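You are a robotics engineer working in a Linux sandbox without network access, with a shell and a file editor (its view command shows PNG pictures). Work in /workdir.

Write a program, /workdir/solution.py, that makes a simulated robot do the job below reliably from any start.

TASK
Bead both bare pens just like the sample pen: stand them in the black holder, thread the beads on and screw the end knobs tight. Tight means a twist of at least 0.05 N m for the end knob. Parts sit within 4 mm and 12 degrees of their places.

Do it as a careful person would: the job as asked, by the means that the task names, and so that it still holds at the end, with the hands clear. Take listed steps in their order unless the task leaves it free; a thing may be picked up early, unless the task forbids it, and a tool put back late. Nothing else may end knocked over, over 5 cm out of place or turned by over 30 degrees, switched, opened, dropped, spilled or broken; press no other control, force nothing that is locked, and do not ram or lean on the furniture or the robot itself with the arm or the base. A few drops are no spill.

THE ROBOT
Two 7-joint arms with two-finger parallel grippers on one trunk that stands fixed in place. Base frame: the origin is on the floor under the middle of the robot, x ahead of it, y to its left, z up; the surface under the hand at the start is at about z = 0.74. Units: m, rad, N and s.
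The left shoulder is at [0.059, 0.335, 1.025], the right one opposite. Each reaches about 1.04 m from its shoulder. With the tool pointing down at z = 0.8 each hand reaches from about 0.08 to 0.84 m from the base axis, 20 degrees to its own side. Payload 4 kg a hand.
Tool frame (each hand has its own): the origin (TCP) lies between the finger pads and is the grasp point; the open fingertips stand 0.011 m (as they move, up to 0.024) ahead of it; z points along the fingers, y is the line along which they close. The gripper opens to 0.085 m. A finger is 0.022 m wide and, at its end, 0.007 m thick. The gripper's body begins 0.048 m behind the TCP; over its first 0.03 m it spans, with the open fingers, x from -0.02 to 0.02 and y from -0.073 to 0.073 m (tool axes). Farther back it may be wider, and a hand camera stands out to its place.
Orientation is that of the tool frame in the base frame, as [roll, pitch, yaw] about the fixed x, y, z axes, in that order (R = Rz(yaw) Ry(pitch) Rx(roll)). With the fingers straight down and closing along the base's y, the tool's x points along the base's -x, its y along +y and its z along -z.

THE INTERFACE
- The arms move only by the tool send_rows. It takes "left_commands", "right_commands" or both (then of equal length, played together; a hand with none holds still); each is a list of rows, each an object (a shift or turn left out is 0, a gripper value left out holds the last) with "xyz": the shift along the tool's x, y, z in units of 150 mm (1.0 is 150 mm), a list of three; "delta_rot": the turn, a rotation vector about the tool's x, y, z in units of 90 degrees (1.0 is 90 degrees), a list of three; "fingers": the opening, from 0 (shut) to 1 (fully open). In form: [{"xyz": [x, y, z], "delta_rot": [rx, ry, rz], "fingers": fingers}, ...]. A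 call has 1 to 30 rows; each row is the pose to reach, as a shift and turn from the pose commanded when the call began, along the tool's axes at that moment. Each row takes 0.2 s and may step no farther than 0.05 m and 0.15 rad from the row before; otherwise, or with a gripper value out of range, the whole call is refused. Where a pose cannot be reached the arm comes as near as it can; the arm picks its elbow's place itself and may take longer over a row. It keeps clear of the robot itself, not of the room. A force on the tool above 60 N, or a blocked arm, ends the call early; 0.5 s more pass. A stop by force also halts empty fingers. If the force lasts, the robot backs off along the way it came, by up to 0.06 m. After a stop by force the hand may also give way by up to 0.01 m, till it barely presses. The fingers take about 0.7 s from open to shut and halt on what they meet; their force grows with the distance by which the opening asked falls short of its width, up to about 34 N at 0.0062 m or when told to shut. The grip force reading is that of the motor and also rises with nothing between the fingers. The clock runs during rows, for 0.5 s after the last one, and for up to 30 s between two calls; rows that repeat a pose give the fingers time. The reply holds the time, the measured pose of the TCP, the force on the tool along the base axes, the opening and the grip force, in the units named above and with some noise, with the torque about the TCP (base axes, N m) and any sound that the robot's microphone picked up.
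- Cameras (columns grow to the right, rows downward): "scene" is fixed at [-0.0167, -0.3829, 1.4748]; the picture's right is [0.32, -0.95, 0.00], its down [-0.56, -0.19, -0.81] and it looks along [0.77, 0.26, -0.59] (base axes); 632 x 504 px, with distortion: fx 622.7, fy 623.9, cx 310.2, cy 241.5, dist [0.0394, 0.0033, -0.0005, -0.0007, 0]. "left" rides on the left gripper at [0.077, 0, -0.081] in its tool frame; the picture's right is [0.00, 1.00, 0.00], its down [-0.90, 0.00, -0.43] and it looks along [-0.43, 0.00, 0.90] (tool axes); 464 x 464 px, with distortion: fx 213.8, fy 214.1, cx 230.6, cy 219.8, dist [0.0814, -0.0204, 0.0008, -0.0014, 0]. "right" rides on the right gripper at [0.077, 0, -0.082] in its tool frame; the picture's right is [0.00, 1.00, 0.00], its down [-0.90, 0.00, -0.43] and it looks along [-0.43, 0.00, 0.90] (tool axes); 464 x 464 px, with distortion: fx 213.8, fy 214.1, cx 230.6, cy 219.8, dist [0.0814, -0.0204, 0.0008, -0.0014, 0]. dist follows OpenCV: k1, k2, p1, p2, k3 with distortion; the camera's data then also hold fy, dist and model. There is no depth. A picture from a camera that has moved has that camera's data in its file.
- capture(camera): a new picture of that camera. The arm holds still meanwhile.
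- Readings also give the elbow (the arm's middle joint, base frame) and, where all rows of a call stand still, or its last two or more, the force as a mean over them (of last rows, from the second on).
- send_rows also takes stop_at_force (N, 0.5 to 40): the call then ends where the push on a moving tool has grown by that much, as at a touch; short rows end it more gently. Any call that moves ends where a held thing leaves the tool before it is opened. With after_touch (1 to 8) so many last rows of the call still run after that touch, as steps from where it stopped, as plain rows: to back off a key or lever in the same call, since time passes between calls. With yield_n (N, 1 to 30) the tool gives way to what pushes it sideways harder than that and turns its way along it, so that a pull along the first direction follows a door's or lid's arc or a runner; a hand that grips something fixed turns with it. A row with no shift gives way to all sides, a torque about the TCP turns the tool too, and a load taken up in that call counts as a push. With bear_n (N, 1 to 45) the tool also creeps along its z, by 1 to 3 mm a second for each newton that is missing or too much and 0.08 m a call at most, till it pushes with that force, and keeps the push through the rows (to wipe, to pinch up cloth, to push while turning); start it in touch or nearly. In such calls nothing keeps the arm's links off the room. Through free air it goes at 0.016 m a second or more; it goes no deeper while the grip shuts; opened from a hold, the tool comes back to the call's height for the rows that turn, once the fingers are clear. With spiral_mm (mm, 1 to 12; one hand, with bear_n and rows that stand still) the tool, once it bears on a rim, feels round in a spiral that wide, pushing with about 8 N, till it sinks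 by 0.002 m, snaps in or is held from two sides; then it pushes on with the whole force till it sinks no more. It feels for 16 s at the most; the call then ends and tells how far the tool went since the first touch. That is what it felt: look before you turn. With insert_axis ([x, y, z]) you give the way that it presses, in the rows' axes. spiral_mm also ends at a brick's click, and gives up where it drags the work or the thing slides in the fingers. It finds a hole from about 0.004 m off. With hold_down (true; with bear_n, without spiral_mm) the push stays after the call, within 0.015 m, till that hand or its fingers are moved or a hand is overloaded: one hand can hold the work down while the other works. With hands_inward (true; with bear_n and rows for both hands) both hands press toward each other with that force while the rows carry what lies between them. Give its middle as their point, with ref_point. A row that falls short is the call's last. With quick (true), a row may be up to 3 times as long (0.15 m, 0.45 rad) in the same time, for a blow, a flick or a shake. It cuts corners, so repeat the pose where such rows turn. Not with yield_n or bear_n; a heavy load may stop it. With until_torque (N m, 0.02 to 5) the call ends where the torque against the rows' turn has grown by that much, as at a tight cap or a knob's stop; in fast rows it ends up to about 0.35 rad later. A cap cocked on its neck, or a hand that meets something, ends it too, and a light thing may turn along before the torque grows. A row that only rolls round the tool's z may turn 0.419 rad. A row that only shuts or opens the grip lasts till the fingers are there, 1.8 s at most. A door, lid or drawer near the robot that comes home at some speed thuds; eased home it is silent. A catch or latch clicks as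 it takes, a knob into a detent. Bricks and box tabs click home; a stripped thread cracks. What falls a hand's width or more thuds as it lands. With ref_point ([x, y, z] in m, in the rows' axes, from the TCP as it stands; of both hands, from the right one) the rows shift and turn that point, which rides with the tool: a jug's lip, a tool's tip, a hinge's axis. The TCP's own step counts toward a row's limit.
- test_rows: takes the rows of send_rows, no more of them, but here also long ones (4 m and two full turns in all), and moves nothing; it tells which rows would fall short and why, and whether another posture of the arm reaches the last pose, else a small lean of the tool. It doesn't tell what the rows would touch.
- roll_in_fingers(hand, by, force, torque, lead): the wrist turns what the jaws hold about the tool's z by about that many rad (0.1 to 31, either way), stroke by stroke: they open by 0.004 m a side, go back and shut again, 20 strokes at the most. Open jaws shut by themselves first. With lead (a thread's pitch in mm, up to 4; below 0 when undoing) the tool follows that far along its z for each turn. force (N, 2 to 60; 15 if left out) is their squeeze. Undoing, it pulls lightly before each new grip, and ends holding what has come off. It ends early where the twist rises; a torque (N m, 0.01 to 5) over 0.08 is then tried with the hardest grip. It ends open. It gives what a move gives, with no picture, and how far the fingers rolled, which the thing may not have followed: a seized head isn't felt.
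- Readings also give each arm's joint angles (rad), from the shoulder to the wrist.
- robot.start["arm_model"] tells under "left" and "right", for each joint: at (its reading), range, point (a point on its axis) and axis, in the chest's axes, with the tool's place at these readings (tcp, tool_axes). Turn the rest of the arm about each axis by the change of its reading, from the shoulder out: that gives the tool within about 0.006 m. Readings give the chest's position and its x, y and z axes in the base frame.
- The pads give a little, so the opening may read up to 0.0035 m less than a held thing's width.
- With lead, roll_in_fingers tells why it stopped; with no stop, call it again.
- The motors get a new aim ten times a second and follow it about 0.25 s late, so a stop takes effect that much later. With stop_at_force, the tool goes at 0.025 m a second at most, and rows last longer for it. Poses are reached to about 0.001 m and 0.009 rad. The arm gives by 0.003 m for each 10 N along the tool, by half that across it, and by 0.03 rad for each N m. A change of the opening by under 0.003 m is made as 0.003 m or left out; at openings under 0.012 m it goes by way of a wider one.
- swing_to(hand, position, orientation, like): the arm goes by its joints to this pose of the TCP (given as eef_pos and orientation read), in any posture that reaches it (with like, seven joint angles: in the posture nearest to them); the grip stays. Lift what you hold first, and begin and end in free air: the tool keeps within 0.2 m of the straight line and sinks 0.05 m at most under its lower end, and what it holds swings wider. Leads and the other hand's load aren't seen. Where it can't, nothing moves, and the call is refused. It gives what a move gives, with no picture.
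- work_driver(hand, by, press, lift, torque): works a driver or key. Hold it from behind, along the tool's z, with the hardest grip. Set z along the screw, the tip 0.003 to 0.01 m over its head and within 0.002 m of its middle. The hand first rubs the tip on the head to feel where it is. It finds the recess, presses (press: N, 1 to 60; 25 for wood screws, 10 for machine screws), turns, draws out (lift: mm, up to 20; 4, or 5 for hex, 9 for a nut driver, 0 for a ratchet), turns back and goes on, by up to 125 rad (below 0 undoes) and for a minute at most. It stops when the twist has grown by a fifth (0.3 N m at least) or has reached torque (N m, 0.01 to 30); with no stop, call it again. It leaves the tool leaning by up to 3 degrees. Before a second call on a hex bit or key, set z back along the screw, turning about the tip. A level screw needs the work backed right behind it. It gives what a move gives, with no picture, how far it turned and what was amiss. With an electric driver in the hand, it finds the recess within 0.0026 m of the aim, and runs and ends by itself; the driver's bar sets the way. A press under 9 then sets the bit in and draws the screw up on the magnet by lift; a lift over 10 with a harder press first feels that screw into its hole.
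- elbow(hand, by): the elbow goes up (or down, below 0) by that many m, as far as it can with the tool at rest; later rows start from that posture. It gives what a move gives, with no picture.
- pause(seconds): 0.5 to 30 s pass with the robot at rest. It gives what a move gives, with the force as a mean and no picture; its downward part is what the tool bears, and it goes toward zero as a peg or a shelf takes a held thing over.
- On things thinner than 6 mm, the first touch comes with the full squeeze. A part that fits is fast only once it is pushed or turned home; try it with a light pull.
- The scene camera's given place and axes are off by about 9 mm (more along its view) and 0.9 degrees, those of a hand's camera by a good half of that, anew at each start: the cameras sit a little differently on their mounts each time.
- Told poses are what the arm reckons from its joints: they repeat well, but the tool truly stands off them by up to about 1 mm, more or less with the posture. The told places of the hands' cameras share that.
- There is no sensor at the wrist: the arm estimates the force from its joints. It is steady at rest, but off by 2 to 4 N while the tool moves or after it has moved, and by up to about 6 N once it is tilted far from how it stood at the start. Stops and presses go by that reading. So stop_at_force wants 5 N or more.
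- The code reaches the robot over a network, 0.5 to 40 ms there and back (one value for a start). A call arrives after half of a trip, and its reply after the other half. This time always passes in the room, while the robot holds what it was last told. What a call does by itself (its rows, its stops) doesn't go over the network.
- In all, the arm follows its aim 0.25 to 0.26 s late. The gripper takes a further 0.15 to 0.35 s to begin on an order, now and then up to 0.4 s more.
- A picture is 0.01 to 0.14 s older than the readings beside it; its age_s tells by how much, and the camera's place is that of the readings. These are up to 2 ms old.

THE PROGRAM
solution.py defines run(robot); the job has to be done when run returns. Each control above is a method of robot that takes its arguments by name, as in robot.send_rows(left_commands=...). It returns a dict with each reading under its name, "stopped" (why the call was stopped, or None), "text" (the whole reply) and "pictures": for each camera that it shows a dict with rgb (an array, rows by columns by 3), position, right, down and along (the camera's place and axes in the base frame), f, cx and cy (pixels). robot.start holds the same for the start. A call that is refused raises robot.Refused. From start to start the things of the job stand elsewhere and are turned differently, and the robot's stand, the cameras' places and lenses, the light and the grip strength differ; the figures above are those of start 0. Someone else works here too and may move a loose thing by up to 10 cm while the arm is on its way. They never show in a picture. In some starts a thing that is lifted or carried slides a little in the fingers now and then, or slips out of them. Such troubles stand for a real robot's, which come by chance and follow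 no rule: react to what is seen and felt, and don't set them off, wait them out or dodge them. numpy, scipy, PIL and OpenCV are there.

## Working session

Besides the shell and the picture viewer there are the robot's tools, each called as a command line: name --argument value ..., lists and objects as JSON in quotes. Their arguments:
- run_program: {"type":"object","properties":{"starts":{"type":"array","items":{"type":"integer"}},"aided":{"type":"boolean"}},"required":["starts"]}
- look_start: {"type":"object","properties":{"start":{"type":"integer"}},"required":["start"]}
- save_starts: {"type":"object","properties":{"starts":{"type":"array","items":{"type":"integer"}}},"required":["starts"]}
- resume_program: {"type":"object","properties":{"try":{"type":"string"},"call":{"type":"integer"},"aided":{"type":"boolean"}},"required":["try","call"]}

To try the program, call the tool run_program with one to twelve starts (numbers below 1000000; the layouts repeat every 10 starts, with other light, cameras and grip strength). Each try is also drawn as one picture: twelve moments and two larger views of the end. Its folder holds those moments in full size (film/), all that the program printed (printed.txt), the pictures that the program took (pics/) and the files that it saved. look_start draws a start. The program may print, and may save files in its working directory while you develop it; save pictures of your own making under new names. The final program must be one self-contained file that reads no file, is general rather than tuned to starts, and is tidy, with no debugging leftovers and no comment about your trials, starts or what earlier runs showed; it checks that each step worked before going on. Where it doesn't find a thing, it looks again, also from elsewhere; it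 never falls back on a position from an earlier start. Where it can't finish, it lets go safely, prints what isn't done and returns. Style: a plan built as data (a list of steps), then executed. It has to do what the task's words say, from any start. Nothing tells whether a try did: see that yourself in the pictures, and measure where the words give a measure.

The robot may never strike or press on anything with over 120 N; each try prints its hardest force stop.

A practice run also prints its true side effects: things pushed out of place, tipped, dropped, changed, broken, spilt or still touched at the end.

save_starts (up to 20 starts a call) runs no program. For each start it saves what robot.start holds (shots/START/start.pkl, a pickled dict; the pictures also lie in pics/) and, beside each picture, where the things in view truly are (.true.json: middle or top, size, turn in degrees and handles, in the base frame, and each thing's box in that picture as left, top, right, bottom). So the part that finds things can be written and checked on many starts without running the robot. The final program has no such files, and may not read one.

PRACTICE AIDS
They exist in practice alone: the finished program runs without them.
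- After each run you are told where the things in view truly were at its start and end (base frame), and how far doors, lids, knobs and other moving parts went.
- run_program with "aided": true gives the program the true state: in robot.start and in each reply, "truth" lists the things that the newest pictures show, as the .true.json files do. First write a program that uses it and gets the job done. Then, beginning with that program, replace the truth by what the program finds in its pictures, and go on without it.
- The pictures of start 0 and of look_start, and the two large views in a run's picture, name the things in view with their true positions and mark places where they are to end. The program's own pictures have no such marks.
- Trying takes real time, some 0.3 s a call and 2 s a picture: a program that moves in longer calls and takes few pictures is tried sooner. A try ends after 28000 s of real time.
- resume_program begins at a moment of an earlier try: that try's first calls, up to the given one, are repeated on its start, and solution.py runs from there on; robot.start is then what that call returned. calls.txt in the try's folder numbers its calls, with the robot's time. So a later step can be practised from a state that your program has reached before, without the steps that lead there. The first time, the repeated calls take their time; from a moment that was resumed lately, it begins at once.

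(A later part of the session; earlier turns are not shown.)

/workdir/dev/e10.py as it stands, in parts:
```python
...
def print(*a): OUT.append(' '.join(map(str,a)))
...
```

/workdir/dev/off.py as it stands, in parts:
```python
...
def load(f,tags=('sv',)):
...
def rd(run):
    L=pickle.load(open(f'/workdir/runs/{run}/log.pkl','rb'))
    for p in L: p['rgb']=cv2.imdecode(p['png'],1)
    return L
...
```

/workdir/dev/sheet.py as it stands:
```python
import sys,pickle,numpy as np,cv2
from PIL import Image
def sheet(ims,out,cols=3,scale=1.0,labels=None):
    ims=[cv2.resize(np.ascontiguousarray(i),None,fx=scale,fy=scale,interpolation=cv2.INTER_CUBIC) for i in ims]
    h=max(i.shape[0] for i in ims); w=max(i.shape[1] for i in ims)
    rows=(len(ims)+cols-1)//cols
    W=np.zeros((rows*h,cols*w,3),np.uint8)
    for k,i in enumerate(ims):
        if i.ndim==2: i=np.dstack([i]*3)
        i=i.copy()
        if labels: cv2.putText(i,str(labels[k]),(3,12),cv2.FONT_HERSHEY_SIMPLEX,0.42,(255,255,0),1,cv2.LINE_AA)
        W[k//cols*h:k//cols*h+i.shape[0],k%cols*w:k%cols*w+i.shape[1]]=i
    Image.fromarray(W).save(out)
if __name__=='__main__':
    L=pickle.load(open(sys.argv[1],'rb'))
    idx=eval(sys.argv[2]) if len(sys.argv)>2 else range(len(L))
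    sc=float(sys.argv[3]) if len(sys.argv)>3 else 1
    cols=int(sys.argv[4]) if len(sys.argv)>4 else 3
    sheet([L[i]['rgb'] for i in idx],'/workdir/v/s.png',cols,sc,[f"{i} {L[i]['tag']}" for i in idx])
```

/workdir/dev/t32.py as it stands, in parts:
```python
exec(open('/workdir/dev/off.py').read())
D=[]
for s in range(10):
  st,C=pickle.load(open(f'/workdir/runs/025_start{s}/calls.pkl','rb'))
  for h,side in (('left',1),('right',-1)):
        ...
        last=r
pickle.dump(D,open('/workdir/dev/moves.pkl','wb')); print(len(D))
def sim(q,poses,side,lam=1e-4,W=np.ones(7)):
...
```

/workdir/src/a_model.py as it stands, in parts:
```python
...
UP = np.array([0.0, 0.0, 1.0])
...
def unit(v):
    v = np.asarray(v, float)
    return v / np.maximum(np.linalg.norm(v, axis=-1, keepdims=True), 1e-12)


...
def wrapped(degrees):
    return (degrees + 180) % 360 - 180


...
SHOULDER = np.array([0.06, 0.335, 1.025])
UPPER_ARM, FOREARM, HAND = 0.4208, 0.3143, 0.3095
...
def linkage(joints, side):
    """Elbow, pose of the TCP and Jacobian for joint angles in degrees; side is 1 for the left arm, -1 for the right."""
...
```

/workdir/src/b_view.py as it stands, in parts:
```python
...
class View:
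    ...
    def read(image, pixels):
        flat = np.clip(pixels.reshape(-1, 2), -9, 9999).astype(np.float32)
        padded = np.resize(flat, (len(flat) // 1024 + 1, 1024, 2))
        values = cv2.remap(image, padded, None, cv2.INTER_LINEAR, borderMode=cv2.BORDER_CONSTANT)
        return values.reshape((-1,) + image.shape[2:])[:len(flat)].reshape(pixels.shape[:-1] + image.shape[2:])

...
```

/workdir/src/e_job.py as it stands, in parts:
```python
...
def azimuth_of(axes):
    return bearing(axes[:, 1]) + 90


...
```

```bash
cd /workdir; cat > dev/t33.py <<'EOF'
exec(open('/workdir/dev/off.py').read())
D=pickle.load(open('/workdir/dev/moves.pkl','rb'))
def swivel(q,side):
    e,(p,R),_=linkage(q,side); sh=SHOULDER*[1,side,1]; al=unit(p-HAND*R[:,2]-sh); ab=unit(UP-al*al[2]); out=side*np.cross(ab,al)
    return np.degrees(np.arctan2((e-sh)@out,(e-sh)@ab))
S=np.array([swivel(d[6],d[1]) for d in D]); print(np.percentile(S,[0,1,5,25,50,75,95,99,100]).round())
tags={}
for s in range(10):
    L=rd(f'025_start{s}'); tags[s]=[(p['state']['clock'],p['tag']) for p in L]
def bad(q,side): return abs(swivel(q,side))>48 or abs(q[4])>105
for s,side,t,dt,P,q0,q1 in D:
    if bad(q1,side)!=bad(q0,side):
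        tag=next((g for c,g in tags[s] if c>=t-.1),'')
        R=P[-1][1]; print(s,'LR'[side<0],t,'BAD' if bad(q1,side) else 'ok ',np.round(q1).astype(int),round(swivel(q1,side)),'az',round(wrapped(azimuth_of(R))),'tilt',round(np.degrees(np.arcsin(R[2,0]))),tag[5:].replace('/<genexpr>','')[-42:])
EOF
python3 dev/t33.py; grep -n "swing_to" dev/*.py | head -5; grep -l swing runs/0*/calls.txt | head
```

```text
[-99. -49. -29.  -2.  11.  25.  54.  67.  92.]
0 L 1290.3 BAD [  31   14   51  105  160  -53 -152] -14 az 0 tilt 15 inspect/look_round/look_from
0 R 7.0 ok  [-44  15 -39 102  10  52   2] 12 az 0 tilt 15 get_bearings/tour
0 R 261.7 BAD [  4  78 -55  44  22  52  60] 53 az 84 tilt 39 thread/fetch/hover_over
0 R 269.7 ok  [  3  53 -30  58  23  35   2] 24 az 30 tilt 39 thread/bring_over_rod
0 R 528.9 ok  [  7  62 -43  67  55  28 -21] 37 az 40 tilt 39 carries/look_at_pen/look_past_load
0 R 957.4 BAD [  1  65 -63  49  57  49  -4] 57 az 40 tilt 39 put_on_knob/bring_over_rod
0 R 961.0 ok  [ -3  61 -54  75  67  31 -26] 46 az 40 tilt 39 put_on_knob/bring_over_rod/look_past_load
0 R 976.8 ok  [ -3  61 -54  75  67  32 -26] 46 az 40 tilt 39 put_on_knob/bring_over_rod/look_past_load
0 R 978.2 BAD [-10  65 -59  71  63  34 -13] 51 az 40 tilt 39 put_on_knob/bring_over_rod/look_past_load
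0 R 998.8 ok  [-64  28 -75 101  34  59 -20] 35 az 0 tilt 15 screw_tight
0 R 1021.1 BAD [ -1  75 -76  37  52  58  30] 72 az 60 tilt 39 screw_tight/turn_knob
0 R 1023.6 ok  [ 25  61 -24  44  56  55 -62] 21 az -5 tilt 39 screw_tight/turn_knob
0 R 1027.7 BAD [ -1  70 -63  44  45  50  20] 58 az 53 tilt 39 screw_tight/turn_knob
0 R 1030.0 ok  [ 27  60 -18  45  50  52 -60] 16 az -5 tilt 39 screw_tight/turn_knob
0 R 1034.4 BAD [  1  72 -64  36  38  56  34] 60 az 60 tilt 39 screw_tight/turn_knob
0 R 1037.0 ok  [ 29  60 -12  44  44  52 -58] 11 az -5 tilt 39 screw_tight/turn_knob
0 R 1041.4 BAD [  0  67 -56  45  37  47  22] 51 az 53 tilt 39 screw_tight/turn_knob
0 R 1043.8 ok  [ 28  60 -14  44  45  51 -58] 12 az -5 tilt 39 screw_tight/turn_knob
0 R 1048.0 BAD [  1  71 -61  36  36  56  34] 58 az 60 tilt 39 screw_tight/turn_knob
0 R 1050.6 ok  [ 28  60 -14  44  45  51 -59] 12 az -5 tilt 39 screw_tight/turn_knob
0 R 1054.8 BAD [  1  67 -55  45  36  47  23] 51 az 53 tilt 39 screw_tight/turn_knob
0 R 1057.2 ok  [ 29  60 -13  44  45  51 -58] 11 az -5 tilt 39 screw_tight/turn_knob
0 R 1061.4 BAD [  1  71 -60  37  34  55  34] 57 az 60 tilt 39 screw_tight/turn_knob
0 R 1064.2 ok  [ 29  59 -12  45  44  50 -58] 11 az -5 tilt 39 screw_tight/turn_knob
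0 R 1068.3 BAD [  1  68 -56  45  36  48  23] 51 az 53 tilt 39 screw_tight/turn_knob
0 R 1070.7 ok  [ 29  60 -12  44  44  51 -58] 11 az -5 tilt 39 screw_tight/turn_knob
0 R 1075.1 BAD [  1  71 -61  36  35  56  35] 57 az 60 tilt 39 screw_tight/turn_knob
0 R 1077.7 ok  [ 29  60 -12  45  45  51 -59] 10 az -5 tilt 39 screw_tight/turn_knob
0 R 1081.7 BAD [  1  67 -55  44  34  48  23] 50 az 53 tilt 39 screw_tight/turn_knob
0 R 1084.0 ok  [ 29  59 -11  45  43  50 -58] 10 az -5 tilt 39 screw_tight/turn_knob
0 R 1088.3 BAD [  1  71 -59  36  33  55  35] 56 az 60 tilt 39 screw_tight/turn_knob
0 R 1090.8 ok  [ 30  60 -11  44  43  51 -58] 9 az -5 tilt 39 screw_tight/turn_knob
0 R 1095.0 BAD [  0  67 -56  45  35  47  23] 51 az 53 tilt 39 screw_tight/turn_knob
0 R 1097.3 ok  [ 29  60 -12  44  44  51 -58] 11 az -5 tilt 39 screw_tight/turn_knob
0 R 1101.9 BAD [  1  70 -59  38  33  54  34] 55 az 60 tilt 39 screw_tight/turn_knob
0 R 1104.5 ok  [ 29  59 -12  45  43  50 -58] 10 az -5 tilt 39 screw_tight/turn_knob
0 R 1108.7 BAD [  1  68 -56  44  36  48  23] 51 az 53 tilt 39 screw_tight/turn_knob
0 R 1111.2 ok  [ 29  60 -11  44  42  51 -57] 9 az -5 tilt 39 screw_tight/turn_knob
0 R 1115.6 BAD [  1  70 -59  38  33  54  34] 55 az 60 tilt 39 screw_tight/turn_knob
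0 R 1118.2 ok  [ 29  59 -11  45  43  50 -58] 9 az -5 tilt 39 screw_tight/turn_knob
0 R 1122.5 BAD [  1  67 -55  45  35  48  24] 51 az 53 tilt 39 screw_tight/turn_knob
0 R 1124.8 ok  [ 29  60 -12  44  43  51 -58] 10 az -5 tilt 39 screw_tight/turn_knob
0 R 1129.1 BAD [  1  70 -58  36  32  55  35] 55 az 60 tilt 39 screw_tight/turn_knob
0 R 1131.6 ok  [ 30  59 -10  45  42  50 -58] 9 az -5 tilt 39 screw_tight/turn_knob
0 R 1136.4 BAD [  1  67 -55  44  35  48  24] 51 az 53 tilt 39 screw_tight/turn_knob
0 R 1138.8 ok  [ 29  60 -11  44  43  51 -58] 10 az -5 tilt 39 screw_tight/turn_knob
0 R 1144.0 BAD [  1  70 -58  37  32  54  35] 54 az 60 tilt 39 screw_tight/turn_knob
0 R 1146.5 ok  [ 29  60 -12  45  43  51 -58] 10 az -5 tilt 39 screw_tight/turn_knob
0 R 1150.7 BAD [  1  67 -54  45  34  47  23] 49 az 53 tilt 39 screw_tight/turn_knob
0 R 1153.1 ok  [ 30  59 -10  45  42  50 -58] 9 az -5 tilt 39 screw_tight/turn_knob
0 R 1157.7 BAD [  1  71 -59  36  33  56  35] 56 az 60 tilt 39 screw_tight/turn_knob
0 R 1160.2 ok  [ 30  59 -10  45  42  50 -58] 9 az -5 tilt 39 screw_tight/turn_knob
0 R 1164.3 BAD [  1  67 -54  45  35  47  23] 50 az 53 tilt 39 screw_tight/turn_knob
0 R 1166.6 ok  [ 29  59 -11  45  43  50 -58] 10 az -5 tilt 39 screw_tight/turn_knob
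0 R 1171.2 BAD [  1  70 -58  37  32  55  35] 54 az 60 tilt 39 screw_tight/turn_knob
0 R 1173.8 ok  [ 30  59 -10  45  41  50 -57] 9 az -5 tilt 39 screw_tight/turn_knob
0 R 1178.0 BAD [  1  67 -55  45  35  47  23] 50 az 53 tilt 39 screw_tight/turn_knob
0 R 1180.5 ok  [ 30  60  -9  44  41  51 -57] 8 az -5 tilt 39 screw_tight/turn_knob
0 R 1184.7 BAD [  1  70 -58  37  32  55  35] 54 az 60 tilt 39 screw_tight/turn_knob
0 R 1187.4 ok  [ 30  60 -10  44  41  50 -57] 8 az -5 tilt 39 screw_tight/turn_knob
0 R 1191.5 BAD [  0  67 -55  45  34  47  23] 50 az 53 tilt 39 screw_tight/turn_knob
0 R 1193.8 ok  [ 29  59 -11  44  43  51 -57] 10 az -5 tilt 39 screw_tight/turn_knob
0 R 1198.3 BAD [  1  70 -58  37  32  55  35] 54 az 60 tilt 39 screw_tight/turn_knob
0 R 1200.8 ok  [ 30  59  -9  45  41  50 -57] 8 az -5 tilt 39 screw_tight/turn_knob
0 R 1204.9 BAD [  1  67 -55  44  34  48  24] 51 az 53 tilt 39 screw_tight/turn_knob
0 R 1207.2 ok  [ 30  60  -8  44  41  51 -57] 7 az -5 tilt 39 screw_tight/turn_knob
0 R 1211.5 BAD [  1  70 -58  37  32  54  35] 55 az 60 tilt 39 screw_tight/turn_knob
0 R 1214.2 ok  [ 30  59  -9  45  41  50 -57] 8 az -5 tilt 39 screw_tight/turn_knob
0 R 1218.4 BAD [  1  67 -53  45  32  47  24] 48 az 53 tilt 39 screw_tight/turn_knob
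0 R 1220.7 ok  [ 30  59  -9  45  41  50 -58] 8 az -5 tilt 39 screw_tight/turn_knob
0 R 1225.0 BAD [  1  70 -57  37  30  54  36] 54 az 60 tilt 39 screw_tight/turn_knob
0 R 1227.6 ok  [ 30  60  -8  44  40  50 -57] 7 az -5 tilt 39 screw_tight/turn_knob
0 R 1231.5 BAD [  1  67 -54  45  33  47  24] 49 az 53 tilt 39 screw_tight/turn_knob
0 R 1234.0 ok  [ 30  60 -10  44  42  51 -57] 9 az -5 tilt 39 screw_tight/turn_knob
0 R 1238.4 BAD [  1  70 -58  37  31  54  35] 54 az 60 tilt 39 screw_tight/turn_knob
0 R 1241.0 ok  [ 30  59  -8  45  41  50 -57] 7 az -5 tilt 39 screw_tight/turn_knob
0 R 1245.4 BAD [  1  67 -54  45  33  47  24] 49 az 53 tilt 39 screw_tight/turn_knob
0 R 1247.8 ok  [ 30  59 -10  45  42  50 -57] 9 az -5 tilt 39 screw_tight/turn_knob
0 R 1252.0 BAD [  1  70 -57  37  31  54  35] 53 az 60 tilt 39 screw_tight/turn_knob
0 R 1254.6 ok  [ 30  59  -8  45  40  50 -56] 7 az -5 tilt 39 screw_tight/turn_knob
0 R 1258.9 BAD [  1  67 -54  45  33  47  24] 49 az 53 tilt 39 screw_tight/turn_knob
0 R 1261.3 ok  [ 30  60  -9  44  41  51 -57] 8 az -5 tilt 39 screw_tight/turn_knob
0 R 1265.7 BAD [  1  70 -57  38  31  54  35] 54 az 60 tilt 39 screw_tight/turn_knob
0 R 1268.3 ok  [ 30  59  -9  45  41  50 -57] 8 az -5 tilt 39 screw_tight/turn_knob
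0 R 1273.2 BAD [  1  67 -54  44  34  48  24] 50 az 53 tilt 39 screw_tight/turn_knob
0 R 1275.6 ok  [ 30  60 -10  44  42  51 -57] 9 az -5 tilt 39 screw_tight/turn_knob
2 L 562.2 BAD [ 47  65  54  39 -34  53 -20] -49 az 0 tilt 39 thread/bring_over_rod
2 L 564.8 ok  [ 47  61  48  63 -39  33  -6] -41 az 0 tilt 39 thread/bring_over_rod/look_past_load
2 L 571.0 BAD [ 59  65  56  53 -35  44 -24] -51 az 0 tilt 39 thread/bring_over_rod/look_past_load
2 L 587.0 ok  [ 47  64  46  66 -42  28  -3] -40 az 0 tilt 39 carries/look_at_pen/look_past_load
2 L 830.3 BAD [-19  78 -56  97  16 -25  56] 55 az -48 tilt 68 screw_tight
2 R 163.1 BAD [-12  82 -58  41 -16  56  69] 57 az 73 tilt 59 stand_pen/sight_socket
2 R 183.2 ok  [ 12  51 -13  56   3  35  12] 10 az 30 tilt 39 pen_stands/look_at_pen
2 R 394.2 BAD [  54   48   46   96  115  -29 -139] -33 az 15 tilt 30 er/survey/tour
2 R 437.8 ok  [ 15  39 -14  85  28  49 -68] 9 az -25 tilt 15 er/survey/tour
2 R 847.6 BAD [ -8  75 -76  38  36  72  61] 72 az 85 tilt 39 screw_tight/turn_knob
2 R 850.7 ok  [ 33  46   2  73  38  34 -64] -1 az -5 tilt 39 screw_tight/turn_knob
2 R 855.6 BAD [-10  71 -70  47  33  63  52] 65 az 78 tilt 39 screw_tight/turn_knob
2 R 858.5 ok  [ 33  46   3  74  39  34 -64] -2 az -5 tilt 39 screw_tight/turn_knob
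2 R 863.5 BAD [ -7  73 -70  37  31  72  62] 67 az 85 tilt 39 screw_tight/turn_knob
2 R 866.6 ok  [ 33  46   2  73  39  34 -65] -1 az -5 tilt 39 screw_tight/turn_knob
2 R 871.5 BAD [-10  71 -69  47  32  62  53] 64 az 78 tilt 39 screw_tight/turn_knob
2 R 874.5 ok  [ 33  46   2  73  38  35 -64] -2 az -5 tilt 39 screw_tight/turn_knob
2 R 879.3 BAD [ -7  74 -72  37  32  72  62] 68 az 85 tilt 39 screw_tight/turn_knob
2 R 882.4 ok  [ 33  46   3  73  39  34 -65] -2 az -5 tilt 39 screw_tight/turn_knob
2 R 887.2 BAD [-11  71 -70  48  33  62  52] 65 az 78 tilt 39 screw_tight/turn_knob
2 R 890.2 ok  [ 32  46   0  73  41  36 -65] 0 az -5 tilt 39 screw_tight/turn_knob
2 R 895.0 BAD [ -7  74 -71  37  32  72  62] 68 az 85 tilt 39 screw_tight/turn_knob
2 R 898.3 ok  [ 32  46   0  73  40  36 -65] 0 az -5 tilt 39 screw_tight/turn_knob
2 R 903.3 BAD [-11  71 -71  48  34  62  52] 66 az 78 tilt 39 screw_tight/turn_knob
2 R 906.3 ok  [ 32  46  -1  73  41  36 -66] 1 az -5 tilt 39 screw_tight/turn_knob
2 R 911.2 BAD [ -7  74 -73  37  33  73  62] 69 az 85 tilt 39 screw_tight/turn_knob
2 R 914.4 ok  [ 31  46  -1  73  42  36 -67] 1 az -5 tilt 39 screw_tight/turn_knob
2 R 919.3 BAD [-10  71 -70  47  33  63  52] 65 az 78 tilt 39 screw_tight/turn_knob
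2 R 922.3 ok  [ 31  46  -1  73  42  36 -66] 1 az -5 tilt 39 screw_tight/turn_knob
2 R 927.1 BAD [ -7  74 -74  37  34  73  62] 70 az 85 tilt 39 screw_tight/turn_knob
2 R 930.2 ok  [ 34  46   4  73  37  34 -63] -3 az -5 tilt 39 screw_tight/turn_knob
2 R 935.2 BAD [-10  71 -69  47  32  63  53] 64 az 78 tilt 39 screw_tight/turn_knob
2 R 938.3 ok  [ 34  46   3  73  37  35 -63] -2 az -5 tilt 39 screw_tight/turn_knob
2 R 943.4 BAD [ -8  74 -71  38  32  71  62] 68 az 85 tilt 39 screw_tight/turn_knob
2 R 947.2 ok  [ 32  46   1  73  39  35 -64] -1 az -5 tilt 39 screw_tight/turn_knob
2 R 952.2 BAD [-11  71 -69  48  32  62  53] 64 az 78 tilt 39 screw_tight/turn_knob
2 R 955.2 ok  [ 32  46   0  72  40  36 -65] 0 az -5 tilt 39 screw_tight/turn_knob
2 R 960.2 BAD [ -8  74 -73  38  33  72  61] 69 az 85 tilt 39 screw_tight/turn_knob
2 R 963.3 ok  [ 32  46  -1  73  41  35 -66] 0 az -5 tilt 39 screw_tight/turn_knob
2 R 968.0 BAD [-11  71 -71  48  34  63  52] 66 az 78 tilt 39 screw_tight/turn_knob
2 R 970.9 ok  [ 32  46  -1  73  41  36 -65] 0 az -5 tilt 39 screw_tight/turn_knob
2 R 975.5 BAD [ -8  74 -73  37  34  72  62] 70 az 85 tilt 39 screw_tight/turn_knob
2 R 978.7 ok  [ 31  46  -3  72  43  37 -67] 2 az -5 tilt 39 screw_tight/turn_knob
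2 R 983.3 BAD [-11  72 -72  47  36  64  51] 67 az 78 tilt 39 screw_tight/turn_knob
2 R 986.2 ok  [ 34  46   3  73  38  34 -64] -2 az -5 tilt 39 screw_tight/turn_knob
2 R 991.0 BAD [ -8  74 -72  38  32  72  62] 68 az 85 tilt 39 screw_tight/turn_knob
2 R 994.2 ok  [ 33  46   2  72  39  35 -64] -1 az -5 tilt 39 screw_tight/turn_knob
2 R 999.2 BAD [-11  71 -70  48  33  62  52] 65 az 78 tilt 39 screw_tight/turn_knob
2 R 1002.1 ok  [ 32  46   0  73  40  36 -65] 0 az -5 tilt 39 screw_tight/turn_knob
2 R 1006.9 BAD [ -7  74 -73  37  33  72  62] 69 az 85 tilt 39 screw_tight/turn_knob
2 R 1010.0 ok  [ 32  46  -1  73  41  36 -66] 0 az -5 tilt 39 screw_tight/turn_knob
2 R 1014.8 BAD [-11  72 -72  47  34  63  52] 67 az 78 tilt 39 screw_tight/turn_knob
2 R 1017.9 ok  [ 32  46  -1  73  42  36 -66] 1 az -5 tilt 39 screw_tight/turn_knob
2 R 1022.7 BAD [ -8  74 -73  38  34  72  61] 69 az 85 tilt 39 screw_tight/turn_knob
2 R 1025.8 ok  [ 30  46  -3  72  43  36 -66] 2 az -5 tilt 39 screw_tight/turn_knob
2 R 1031.0 BAD [-10  71 -71  47  34  63  52] 66 az 78 tilt 39 screw_tight/turn_knob
2 R 1034.0 ok  [ 34  46   4  73  37  34 -64] -3 az -5 tilt 39 screw_tight/turn_knob
2 R 1039.1 BAD [ -7  74 -71  37  31  72  63] 67 az 85 tilt 39 screw_tight/turn_knob
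2 R 1042.4 ok  [ 34  46   4  73  36  34 -63] -3 az -5 tilt 39 screw_tight/turn_knob
2 R 1047.1 BAD [-10  71 -69  47  32  63  53] 64 az 78 tilt 39 screw_tight/turn_knob
2 R 1050.2 ok  [ 34  46   4  73  37  34 -63] -3 az -5 tilt 39 screw_tight/turn_knob
2 R 1055.1 BAD [ -7  74 -71  38  31  72  62] 67 az 85 tilt 39 screw_tight/turn_knob
2 R 1058.2 ok  [ 33  46   2  73  39  34 -64] -2 az -5 tilt 39 screw_tight/turn_knob
2 R 1156.4 BAD [-23  96 -75  50   5  41  92] 78 az 70 tilt 72 screw_tight
2 R 1445.3 ok  [-40  14 -31 101   5  51   8] 9 az 0 tilt 15 inspect/look_round/look_from
2 R 1456.0 BAD [-29  81 -63  80  72  -5   3] 62 az 45 tilt 70 inspect/look_round/look_from
2 R 1460.3 ok  [-66  28 -74 101  33  58 -18] 34 az 0 tilt 15 
3 L 265.7 BAD [  -6   41   -2  129 -120   33  167] 1 az -45 tilt 40 thread/fetch/examine/look_round/look_from
3 L 270.5 ok  [36 59 30 63 -7 63 89] -26 az -105 tilt -20 thread/fetch/examine/look_round/look_from
3 L 446.6 BAD [  30   32    5  121  109   13 -133] -2 az 0 tilt 35 er/survey/tour
3 R 425.6 BAD [ -29   52  -36  107  126   25 -109] 27 az -4 tilt 39 thread/fetch/hover_over
4 R 7.0 ok  [-46  16 -36 100   8  53   8] 12 az 0 tilt 15 get_bearings/tour
4 R 162.0 ok  [ 62  63  53  85 -23  -7 -30] -46 az 0 tilt 67 pen_stands/look_at_pen
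4 R 896.9 BAD [ -7  69 -51  35  13  67  64] 48 az 75 tilt 39 screw_tight/turn_knob
4 R 900.3 ok  [ 27  46   8  73  14  24 -28] -6 az 5 tilt 39 screw_tight/turn_knob
4 R 912.3 BAD [ -8  70 -53  35  15  67  63] 50 az 75 tilt 39 screw_tight/turn_knob
4 R 915.2 ok  [ 27  46   8  72  13  25 -29] -6 az 5 tilt 39 screw_tight/turn_knob
4 R 926.3 BAD [ -7  70 -53  34  15  68  64] 50 az 75 tilt 39 screw_tight/turn_knob
4 R 929.0 ok  [ 26  46   6  72  16  25 -31] -4 az 5 tilt 39 screw_tight/turn_knob
4 R 933.2 BAD [-10  67 -53  45  16  58  55] 48 az 68 tilt 39 screw_tight/turn_knob
4 R 935.7 ok  [ 26  46   6  72  16  25 -30] -5 az 5 tilt 39 screw_tight/turn_knob
4 R 940.1 BAD [ -8  70 -56  35  17  67  62] 53 az 75 tilt 39 screw_tight/turn_knob
4 R 942.8 ok  [ 25  46   5  72  17  26 -31] -4 az 5 tilt 39 screw_tight/turn_knob
6 L 834.3 BAD [-12  69 -53  39  10  75  78] 49 az -90 tilt 39 screw_tight/turn_knob
6 L 839.2 ok  [ 39  41  25  87  -1  19 -24] -16 az 0 tilt 39 screw_tight/turn_knob
6 L 842.3 BAD [-11  69 -54  39  11  76  78] 50 az -90 tilt 39 screw_tight/turn_knob
6 L 846.9 ok  [ 32  39  16  88   0  16 -16] -10 az -7 tilt 39 screw_tight/turn_knob
6 L 849.8 BAD [-12  69 -54  39  11  75  77] 50 az -90 tilt 39 screw_tight/turn_knob
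6 L 854.9 ok  [ 38  41  23  87   2  19 -27] -15 az 0 tilt 39 screw_tight/turn_knob
6 L 858.0 BAD [-12  69 -56  39  14  76  76] 53 az -90 tilt 39 screw_tight/turn_knob
6 L 862.6 ok  [ 30  39  14  89   3  16 -19] -9 az -7 tilt 39 screw_tight/turn_knob
6 L 865.5 BAD [-12  69 -56  39  13  75  76] 52 az -90 tilt 39 screw_tight/turn_knob
< truncated lines 180-252 >
...ok  [ 25  51   1  62  36  40 -60] -1 az 13 tilt 39 screw_tight/turn_knob
6 L 1268.9 BAD [-12  73 -65  34  28  67  57] 62 az -70 tilt 39 screw_tight/turn_knob
6 L 1273.7 ok  [ 27  53   3  58  36  46 -66] -2 az 20 tilt 39 screw_tight/turn_knob
6 L 1276.8 BAD [-11  73 -65  34  28  67  57] 62 az -70 tilt 39 screw_tight/turn_knob
6 L 1283.0 ok  [-61  21 -54  99  17  54   2] 21 az 0 tilt 15 inspect/look_round/look_from
6 R 240.5 BAD [  0  88 -77  38   6  46  58] 77 az 75 tilt 61 stand_pen/sight_socket
6 R 265.0 ok  [ 20  63 -33  35  27  48   3] 30 az 40 tilt 39 pen_stands/look_at_pen
6 R 981.9 BAD [-13  90 -68  24  19  66  81] 68 az 75 tilt 50 on_knob/fetch/examine/look_round/look_from
6 R 987.5 ok  [-34  14 -40 103  13  52 -11] 11 az 0 tilt 15 put_on_knob/fetch/hover_over
7 L 1012.4 BAD [  54   17   68  106  156  -54 -157] -21 az 0 tilt 15 on_knob/fetch/examine/look_round/look_from
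7 L 1022.1 ok  [  22   45  -15   99    2   20 -153] 11 az 120 tilt -20 on_knob/fetch/examine/look_round/look_from
7 L 1117.3 BAD [  8  72 -55  27  30  58  36] 53 az -60 tilt 39 screw_tight/turn_knob
7 L 1121.3 ok  [ 29  62 -14  40  41  50 -49] 13 az -2 tilt 39 screw_tight/turn_knob
7 L 1123.6 BAD [  8  72 -54  27  29  58  36] 52 az -60 tilt 39 screw_tight/turn_knob
7 L 1127.8 ok  [ 32  65 -10  32  40  57 -54] 10 az 5 tilt 39 screw_tight/turn_knob
7 L 1130.5 BAD [  8  73 -56  27  30  58  37] 53 az -60 tilt 39 screw_tight/turn_knob
7 L 1134.6 ok  [ 29  62 -14  39  42  50 -50] 12 az -2 tilt 39 screw_tight/turn_knob
7 L 1137.0 BAD [  8  73 -55  26  29  59  37] 52 az -60 tilt 39 screw_tight/turn_knob
7 L 1141.2 ok  [ 32  65 -10  32  41  57 -54] 10 az 5 tilt 39 screw_tight/turn_knob
7 L 1143.8 BAD [  8  73 -55  26  30  59  37] 53 az -60 tilt 39 screw_tight/turn_knob
7 L 1147.7 ok  [ 29  63 -14  39  41  50 -49] 12 az -2 tilt 39 screw_tight/turn_knob
7 L 1150.0 BAD [  8  72 -55  27  29  58  36] 52 az -60 tilt 39 screw_tight/turn_knob
7 L 1154.4 ok  [ 32  65 -10  32  41  57 -54] 10 az 5 tilt 39 screw_tight/turn_knob
7 L 1157.1 BAD [  8  73 -54  27  28  58  37] 52 az -60 tilt 39 screw_tight/turn_knob
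7 L 1161.1 ok  [ 30  62 -13  39  41  50 -49] 12 az -2 tilt 39 screw_tight/turn_knob
7 L 1163.4 BAD [  8  72 -54  27  28  58  37] 52 az -60 tilt 39 screw_tight/turn_knob
7 L 1167.8 ok  [ 32  65 -10  32  40  57 -54] 10 az 5 tilt 39 screw_tight/turn_knob
7 L 1170.3 BAD [  8  73 -55  26  30  59  36] 53 az -60 tilt 39 screw_tight/turn_knob
7 L 1174.4 ok  [ 29  62 -14  39  41  50 -49] 12 az -2 tilt 39 screw_tight/turn_knob
7 L 1176.9 BAD [  8  72 -55  27  29  58  37] 52 az -60 tilt 39 screw_tight/turn_knob
7 L 1181.4 ok  [ 32  65 -11  32  41  56 -54] 10 az 5 tilt 39 screw_tight/turn_knob
7 L 1183.9 BAD [  8  72 -54  27  28  58  36] 52 az -60 tilt 39 screw_tight/turn_knob
7 L 1188.0 ok  [ 30  62 -13  39  40  50 -48] 12 az -2 tilt 39 screw_tight/turn_knob
7 L 1190.6 BAD [  8  72 -54  27  28  58  37] 51 az -60 tilt 39 screw_tight/turn_knob
7 L 1194.9 ok  [ 32  65 -10  32  40  56 -54] 9 az 5 tilt 39 screw_tight/turn_knob
7 L 1197.4 BAD [  8  73 -55  27  30  58  36] 53 az -60 tilt 39 screw_tight/turn_knob
7 L 1201.4 ok  [ 29  63 -14  38  41  51 -48] 12 az -2 tilt 39 screw_tight/turn_knob
7 L 1203.8 BAD [  8  72 -54  28  29  58  36] 52 az -60 tilt 39 screw_tight/turn_knob
7 L 1208.3 ok  [ 32  65 -11  32  40  57 -54] 10 az 5 tilt 39 screw_tight/turn_knob
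7 L 1210.9 BAD [  8  72 -54  27  28  58  37] 51 az -60 tilt 39 screw_tight/turn_knob
7 L 1215.1 ok  [ 30  62 -12  39  40  50 -49] 11 az -2 tilt 39 screw_tight/turn_knob
7 L 1217.6 BAD [  8  73 -55  27  29  58  36] 53 az -60 tilt 39 screw_tight/turn_knob
7 L 1221.8 ok  [ 32  65 -11  32  41  56 -54] 10 az 5 tilt 39 screw_tight/turn_knob
7 L 1224.3 BAD [  8  73 -54  26  28  59  37] 52 az -60 tilt 39 screw_tight/turn_knob
7 L 1228.4 ok  [ 30  62 -12  39  39  50 -48] 11 az -2 tilt 39 screw_tight/turn_knob
7 L 1230.7 BAD [  8  73 -54  27  27  58  38] 52 az -60 tilt 39 screw_tight/turn_knob
7 L 1235.0 ok  [ 34  66  -6  30  36  57 -53] 6 az 5 tilt 39 screw_tight/turn_knob
7 L 1237.5 BAD [  8  72 -51  28  25  57  38] 49 az -60 tilt 39 screw_tight/turn_knob
7 L 1241.5 ok  [ 31  62  -9  38  36  50 -47] 8 az -2 tilt 39 screw_tight/turn_knob
7 L 1243.9 BAD [  8  72 -51  28  25  57  37] 49 az -60 tilt 39 screw_tight/turn_knob
7 L 1248.2 ok  [ 33  65  -6  32  36  56 -53] 6 az 5 tilt 39 screw_tight/turn_knob
7 L 1250.7 BAD [  9  72 -51  26  25  58  38] 49 az -60 tilt 39 screw_tight/turn_knob
7 L 1254.8 ok  [ 31  62  -8  39  36  49 -47] 7 az -2 tilt 39 screw_tight/turn_knob
7 L 1257.1 BAD [  8  72 -51  26  24  58  39] 49 az -60 tilt 39 screw_tight/turn_knob
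7 L 1261.5 ok  [ 34  65  -5  31  35  57 -52] 5 az 5 tilt 39 screw_tight/turn_knob
7 L 1264.2 BAD [  8  72 -52  27  26  58  37] 50 az -60 tilt 39 screw_tight/turn_knob
7 L 1268.3 ok  [ 31  62  -9  40  37  49 -48] 8 az -2 tilt 39 screw_tight/turn_knob
7 L 1270.7 BAD [  9  72 -51  26  25  58  38] 49 az -60 tilt 39 screw_tight/turn_knob
7 L 1275.0 ok  [ 34  65  -6  32  36  56 -53] 5 az 5 tilt 39 screw_tight/turn_knob
7 L 1277.5 BAD [  8  72 -51  28  24  57  38] 48 az -60 tilt 39 screw_tight/turn_knob
7 L 1281.6 ok  [ 30  62  -9  38  36  50 -47] 8 az -2 tilt 39 screw_tight/turn_knob
7 L 1283.9 BAD [  8  72 -51  27  25  58  38] 49 az -60 tilt 39 screw_tight/turn_knob
7 L 1288.2 ok  [ 34  65  -6  32  36  56 -53] 5 az 5 tilt 39 screw_tight/turn_knob
7 L 1290.7 BAD [  8  72 -50  27  24  58  38] 48 az -60 tilt 39 screw_tight/turn_knob
7 L 1294.8 ok  [ 31  62  -8  39  36  49 -47] 7 az -2 tilt 39 screw_tight/turn_knob
7 L 1297.1 BAD [  9  72 -50  26  25  58  38] 48 az -60 tilt 39 screw_tight/turn_knob
7 L 1301.6 ok  [ 34  65  -6  32  35  56 -53] 5 az 5 tilt 39 screw_tight/turn_knob
7 L 1311.0 BAD [  8  72 -50  27  24  58  38] 48 az -60 tilt 39 screw_tight/turn_knob
7 L 1315.4 ok  [ 34  65  -6  32  36  56 -52] 5 az 5 tilt 39 screw_tight/turn_knob
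7 L 1324.5 BAD [  8  72 -51  28  25  57  37] 49 az -60 tilt 39 screw_tight/turn_knob
7 L 1328.8 ok  [ 34  65  -5  32  36  56 -53] 5 az 5 tilt 39 screw_tight/turn_knob
7 L 1331.3 BAD [  8  72 -50  26  24  58  38] 48 az -60 tilt 39 screw_tight/turn_knob
7 L 1335.3 ok  [ 31  62  -8  40  36  48 -48] 7 az -2 tilt 39 screw_tight/turn_knob
7 R 159.9 BAD [-12  79 -57  40  -9  56  63] 55 az 68 tilt 56 stand_pen/sight_socket
7 R 179.2 ok  [ 10  52 -17  56   8  36   9] 14 az 30 tilt 39 pen_stands/look_at_pen
7 R 264.4 BAD [-12  72 -61  74  32  39  51] 57 az 84 tilt 39 thread/fetch/hover_over
7 R 269.1 ok  [-57  20 -45  98  12  53   9] 17 az 0 tilt 15 thread/fetch/examine/look_round/look_from
7 R 448.3 BAD [-17  72 -64  50  19  58  38] 60 az 58 tilt 39 thread/fetch/examine/look_round/look_from
7 R 466.7 ok  [-72  33 -77  98  37  62 -14] 40 az 0 tilt 15 thread/fetch/rehandle/hover_over
7 R 510.1 ok  [  8  56 -40  57  60  46 -45] 33 az 10 tilt 39 thread/bring_over_rod
7 R 806.3 BAD [ -6  69 -53  39  12  69  69] 49 az 85 tilt 39 screw_tight/turn_knob
7 R 809.6 ok  [ 45  47  26  75   8  28 -42] -19 az -5 tilt 39 screw_tight/turn_knob
7 R 822.1 BAD [ -6  69 -54  39  13  69  69] 50 az 85 tilt 39 screw_tight/turn_knob
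7 R 825.2 ok  [ 45  47  25  75   8  29 -43] -19 az -5 tilt 39 screw_tight/turn_knob
7 R 830.0 BAD [ -9  66 -54  48  14  60  61] 48 az 78 tilt 39 screw_tight/turn_knob
7 R 832.9 ok  [ 46  47  27  76   7  28 -43] -20 az -5 tilt 39 screw_tight/turn_knob
7 R 837.9 BAD [ -7  69 -55  39  15  69  68] 51 az 85 tilt 39 screw_tight/turn_knob
7 R 841.0 ok  [ 44  46  25  75   8  29 -42] -18 az -5 tilt 39 screw_tight/turn_knob
7 R 845.7 BAD [ -9  65 -54  48  14  60  61] 48 az 78 tilt 39 screw_tight/turn_knob
7 R 848.7 ok  [ 45  46  25  76   9  29 -44] -19 az -5 tilt 39 screw_tight/turn_knob
7 R 853.5 BAD [ -7  69 -56  39  15  69  68] 52 az 85 tilt 39 screw_tight/turn_knob
7 R 856.6 ok  [ 44  46  25  75   9  29 -43] -18 az -5 tilt 39 screw_tight/turn_knob
7 R 861.3 BAD [-10  66 -55  49  16  60  60] 50 az 78 tilt 39 screw_tight/turn_knob
7 R 864.3 ok  [ 45  47  25  75  10  29 -45] -18 az -5 tilt 39 screw_tight/turn_knob
7 R 869.0 BAD [ -7  69 -57  39  17  69  68] 53 az 85 tilt 39 screw_tight/turn_knob
7 R 872.1 ok  [ 44  46  24  75  11  29 -45] -18 az -5 tilt 39 screw_tight/turn_knob
7 R 876.9 BAD [-10  66 -56  49  17  60  60] 51 az 78 tilt 39 screw_tight/turn_knob
7 R 879.8 ok  [ 43  46  23  75  12  30 -46] -17 az -5 tilt 39 screw_tight/turn_knob
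7 R 884.6 BAD [ -7  70 -59  38  18  70  67] 55 az 85 tilt 39 screw_tight/turn_knob
7 R 887.7 ok  [ 44  46  23  75  13  29 -46] -17 az -5 tilt 39 screw_tight/turn_knob
7 R 892.1 BAD [-10  67 -58  49  18  60  59] 52 az 78 tilt 39 screw_tight/turn_knob
7 R 895.0 ok  [ 42  46  21  75  14  30 -47] -15 az -5 tilt 39 screw_tight/turn_knob
7 R 900.0 BAD [ -7  69 -58  40  18  69  67] 54 az 85 tilt 39 screw_tight/turn_knob
7 R 903.1 ok  [ 42  46  20  75  16  30 -48] -14 az -5 tilt 39 screw_tight/turn_knob
7 R 907.7 BAD [-10  67 -58  49  19  60  59] 53 az 78 tilt 39 screw_tight/turn_knob
7 R 910.6 ok  [ 41  46  19  74  17  30 -49] -14 az -5 tilt 39 screw_tight/turn_knob
7 R 915.6 BAD [ -8  71 -62  39  22  69  66] 58 az 85 tilt 39 screw_tight/turn_knob
7 R 918.7 ok  [ 40  45  17  75  20  30 -51] -12 az -5 tilt 39 screw_tight/turn_knob
7 R 923.3 BAD [-11  67 -61  49  22  60  57] 55 az 78 tilt 39 screw_tight/turn_knob
7 R 926.2 ok  [ 40  46  17  74  21  31 -52] -12 az -5 tilt 39 screw_tight/turn_knob
7 R 931.0 BAD [ -8  71 -63  39  22  70  66] 59 az 85 tilt 39 screw_tight/turn_knob
7 R 934.1 ok  [ 40  45  16  75  21  30 -52] -12 az -5 tilt 39 screw_tight/turn_knob
7 R 939.0 BAD [-11  68 -62  49  24  60  56] 57 az 78 tilt 39 screw_tight/turn_knob
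7 R 941.9 ok  [ 39  45  14  74  24  31 -54] -10 az -5 tilt 39 screw_tight/turn_knob
7 R 946.7 BAD [ -8  71 -64  39  24  70  65] 60 az 85 tilt 39 screw_tight/turn_knob
7 R 949.8 ok  [ 39  45  14  75  25  30 -55] -10 az -5 tilt 39 screw_tight/turn_knob
7 R 954.4 BAD [-11  69 -64  49  26  61  56] 59 az 78 tilt 39 screw_tight/turn_knob
7 R 957.3 ok  [ 38  45  12  75  26  30 -56] -9 az -5 tilt 39 screw_tight/turn_knob
7 R 962.3 BAD [ -8  71 -65  40  25  70  64] 61 az 85 tilt 39 screw_tight/turn_knob
7 R 965.5 ok  [ 38  45  13  75  26  31 -56] -9 az -5 tilt 39 screw_tight/turn_knob
7 R 970.2 BAD [-11  69 -65  49  27  61  55] 60 az 78 tilt 39 screw_tight/turn_knob
7 R 973.1 ok  [ 36  45  10  74  29  32 -57] -7 az -5 tilt 39 screw_tight/turn_knob
7 R 978.1 BAD [ -8  72 -67  39  27  71  64] 63 az 85 tilt 39 screw_tight/turn_knob
7 R 981.2 ok  [ 36  45   9  74  30  32 -59] -7 az -5 tilt 39 screw_tight/turn_knob
7 R 986.0 BAD [-11  69 -66  49  28  61  54] 61 az 78 tilt 39 screw_tight/turn_knob
7 R 988.9 ok  [ 36  45   8  75  32  31 -59] -6 az -5 tilt 39 screw_tight/turn_knob
7 R 993.7 BAD [ -8  72 -68  40  28  70  63] 64 az 85 tilt 39 screw_tight/turn_knob
7 R 996.8 ok  [ 36  45   9  75  31  32 -59] -6 az -5 tilt 39 screw_tight/turn_knob
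7 R 1100.6 BAD [-24  93 -67  51  -6  42  99] 70 az 70 tilt 72 screw_tight
7 R 1370.8 ok  [-41  15 -23  99   1  53  18] 7 az 0 tilt 15 inspect/look_round/look_from
7 R 1381.5 BAD [-32  83 -67  81  61  -2  17] 67 az 45 tilt 70 inspect/look_round/look_from
7 R 1385.8 ok  [-69  29 -70  98  30  58  -7] 33 az 0 tilt 15 
8 L 636.9 BAD [ 60  60  53  82 152 -59 -83] -44 az -105 tilt -20 on_knob/fetch/examine/look_round/look_from
8 L 668.5 ok  [   8   44  -23  101   11   21 -152] 16 az 120 tilt -20 on_knob/fetch/examine/look_round/look_from
8 R 7.0 ok  [-51  18 -37  98   8  53  12] 13 az 0 tilt 15 get_bearings/tour
8 R 481.2 BAD [-56  71 -64  89  28  43  69] 58 az 68 tilt 39 thread/fetch/hover_over
8 R 490.6 ok  [  5  48 -30  69  28  30  -8] 22 az 30 tilt 39 thread/bring_over_rod
8 R 543.1 BAD [  46   44   41  100  113  -26 -129] -28 az 15 tilt 30 thread/fetch/find/survey/tour
8 R 547.9 ok  [  8  38 -16  89  28  47 -64] 10 az -25 tilt 15 thread/fetch/find/survey/tour
9 L 601.7 BAD [ 46  54  53 100 152 -47 -76] -40 az -90 tilt -20 on_knob/fetch/examine/look_round/look_from
9 L 678.0 ok  [19 44 -6 98 29 50 46] 4 az -90 tilt -20 on_knob/fetch/examine/look_round/look_from
9 L 1060.2 BAD [-30  81 -52  93  38 -25  34] 54 az -40 tilt 72 screw_tight
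9 L 1379.3 ok  [-58  20 -48  98  14  54   7] 18 az 0 tilt 15 inspect/look_round/look_from
9 R 1006.1 BAD [ 14  66 -53  37  49  50  -4] 48 az 40 tilt 39 put_on_knob/bring_over_rod
9 R 1008.8 ok  [ 11  58 -45  69  59  32 -29] 37 az 40 tilt 39 put_on_knob/bring_over_rod/look_past_load
9 R 1015.5 BAD [  6  72 -57  39  51  46   3] 54 az 40 tilt 39 put_on_knob/bring_over_rod/look_past_load
9 R 1026.6 ok  [ 11  57 -43  69  57  30 -28] 36 az 40 tilt 40 put_on_knob/bring_over_rod/look_past_load
9 R 1033.3 BAD [  6  72 -56  38  49  46   5] 52 az 40 tilt 40 put_on_knob/bring_over_rod/look_past_load
9 R 1046.6 ok  [ 11  58 -45  68  58  33 -27] 38 az 40 tilt 39 carries/look_at_pen/look_past_load
9 R 1050.0 BAD [  2  67 -54  51  51  41  -3] 49 az 40 tilt 39 carries/look_at_pen/look_past_load
9 R 1054.2 ok  [-47  20 -63 103  26  54 -25] 22 az 0 tilt 15 screw_tight
9 R 1073.5 BAD [ 12  73 -61  30  43  54  21] 58 az 55 tilt 39 screw_tight/turn_knob
9 R 1075.6 ok  [ 31  68 -30  29  56  58 -49] 28 az 5 tilt 39 screw_tight/turn_knob
9 R 1079.4 BAD [ 12  71 -57  35  47  50   9] 54 az 48 tilt 39 screw_tight/turn_knob
9 R 1081.3 ok  [ 31  68 -29  29  55  58 -49] 27 az 5 tilt 39 screw_tight/turn_knob
9 R 1085.5 BAD [ 12  74 -64  28  47  56  22] 62 az 55 tilt 39 screw_tight/turn_knob
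9 R 1087.8 ok  [ 31  68 -27  29  53  57 -48] 25 az 5 tilt 39 screw_tight/turn_knob
9 R 1091.5 BAD [ 12  70 -55  36  44  49   9] 52 az 48 tilt 39 screw_tight/turn_knob
9 R 1093.4 ok  [ 32  68 -26  28  52  58 -48] 25 az 5 tilt 39 screw_tight/turn_knob
9 R 1097.4 BAD [ 13  73 -59  28  41  55  23] 56 az 55 tilt 39 screw_tight/turn_knob
9 R 1099.5 ok  [ 32  67 -21  30  47  56 -48] 20 az 5 tilt 39 screw_tight/turn_knob
9 R 1109.1 BAD [ 13  72 -54  29  36  54  23] 52 az 55 tilt 39 screw_tight/turn_knob
9 R 1111.4 ok  [ 32  68 -22  28  48  57 -47] 21 az 5 tilt 39 screw_tight/turn_knob
9 R 1120.9 BAD [ 13  72 -54  29  35  54  24] 51 az 55 tilt 39 screw_tight/turn_knob
9 R 1123.0 ok  [ 32  67 -22  29  48  56 -48] 20 az 5 tilt 39 screw_tight/turn_knob
9 R 1132.3 BAD [ 13  72 -53  29  35  54  24] 50 az 55 tilt 39 screw_tight/turn_knob
9 R 1134.4 ok  [ 32  67 -21  30  47  55 -47] 20 az 5 tilt 39 screw_tight/turn_knob
9 R 1144.1 BAD [ 13  72 -53  29  35  53  23] 50 az 55 tilt 39 screw_tight/turn_knob
9 R 1146.2 ok  [ 32  67 -21  30  47  55 -47] 19 az 5 tilt 39 screw_tight/turn_knob
9 R 1156.0 BAD [ 13  72 -52  29  33  54  25] 50 az 55 tilt 39 screw_tight/turn_knob
9 R 1158.2 ok  [ 33  67 -20  29  45  56 -47] 19 az 5 tilt 39 screw_tight/turn_knob
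9 R 1167.8 BAD [ 14  72 -52  28  33  54  25] 50 az 55 tilt 39 screw_tight/turn_knob
9 R 1169.9 ok  [ 34  67 -16  29  42  56 -46] 15 az 5 tilt 39 screw_tight/turn_knob
dev/kin.py:33:    rep=s.upd(s.r.swing_to(hand=h,position=list(p),orientation=list(Rot.from_matrix(R).as_euler('xyz')),like=list(q)))
runs/005_start0/calls.txt
runs/006_start0/calls.txt
```

```bash
cd /workdir; grep -h swing runs/005_start0/calls.txt runs/006_start0/calls.txt | cut -c1-330 | head -8; grep -ih -E "refus|swing" runs/00[56]_start0/printed.txt | cut -c1-400 | head; sed -n 25,40p dev/kin.py
```

```text
1 8.8 s swing_to
1 12.6 s swing_to
swing 0.06 [ 0.07  0.78 -0.47  1.16 -0.17  1.04  1.22] [ 0.52  0.77  0.47  1.18  2.25 -1.26  1.64] 8.8 3.8 None
    b.swing(h,S+[-0.05,0,0.17],(20*D,60*D),ref=G)
  File "solution.py", line 103, in swing
    rep=s.upd(s.r.swing_to(hand=h,position=list(p),orientation=list(Rot.from_matrix(R).as_euler('xyz')),like=list(q)))
Refused: it found no way there; nothing moved
swing 0.12 [ 0.18  0.76 -0.24  1.16 -0.37  1.06 -1.8 ] [ 0.18  0.76 -0.23  1.17 -0.37  1.06 -1.78] 12.6 5.0 None
    b.swing(h,S+[-0.05,0,0.17],(20*D,60*D),ref=G)
  File "solution.py", line 103, in swing
    rep=s.upd(s.r.swing_to(hand=h,position=list(p),orientation=list(Rot.from_matrix(R).as_euler('xyz')),like=list(q)))
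FLANGE=Rz(np.pi)
def best(p,R,side):
    c=[(0.5*(sw-0.2)**2+0.15*q[4]**2+0.03*q[6]**2+20*np.sum(np.maximum(0,np.abs(q)-LIMIT+0.3)**2),q) for sw,q in postures(p,R,side)]
    return min(c,key=lambda x:x[0]) if c else (1e9,None)
def swing(s,h,p,ang,ref=(0,0,0)):
    a=np.array(list(ang)+[0.]*(3-len(ang))); R=att(*a); p=np.array(p,float)-R@np.array(ref,float)
    c,q=best(p,R,1 if h=='left' else -1)
    t=s.last['clock']; t0=time.time()
    rep=s.upd(s.r.swing_to(hand=h,position=list(p),orientation=list(Rot.from_matrix(R).as_euler('xyz')),like=list(q)))
    s.cmd[h]=(p,R); s.ang[h]=a
    print('swing',round(c,2),np.round(q,2),np.round(s.last[h+'_joint angles'],2),round(s.last['clock']-t,1),round(time.time()-t0,1),rep['stopped'])
    if rep['stopped']: s.cmd[h]=s.pose(h)
    return rep
Bot.swing=swing
```

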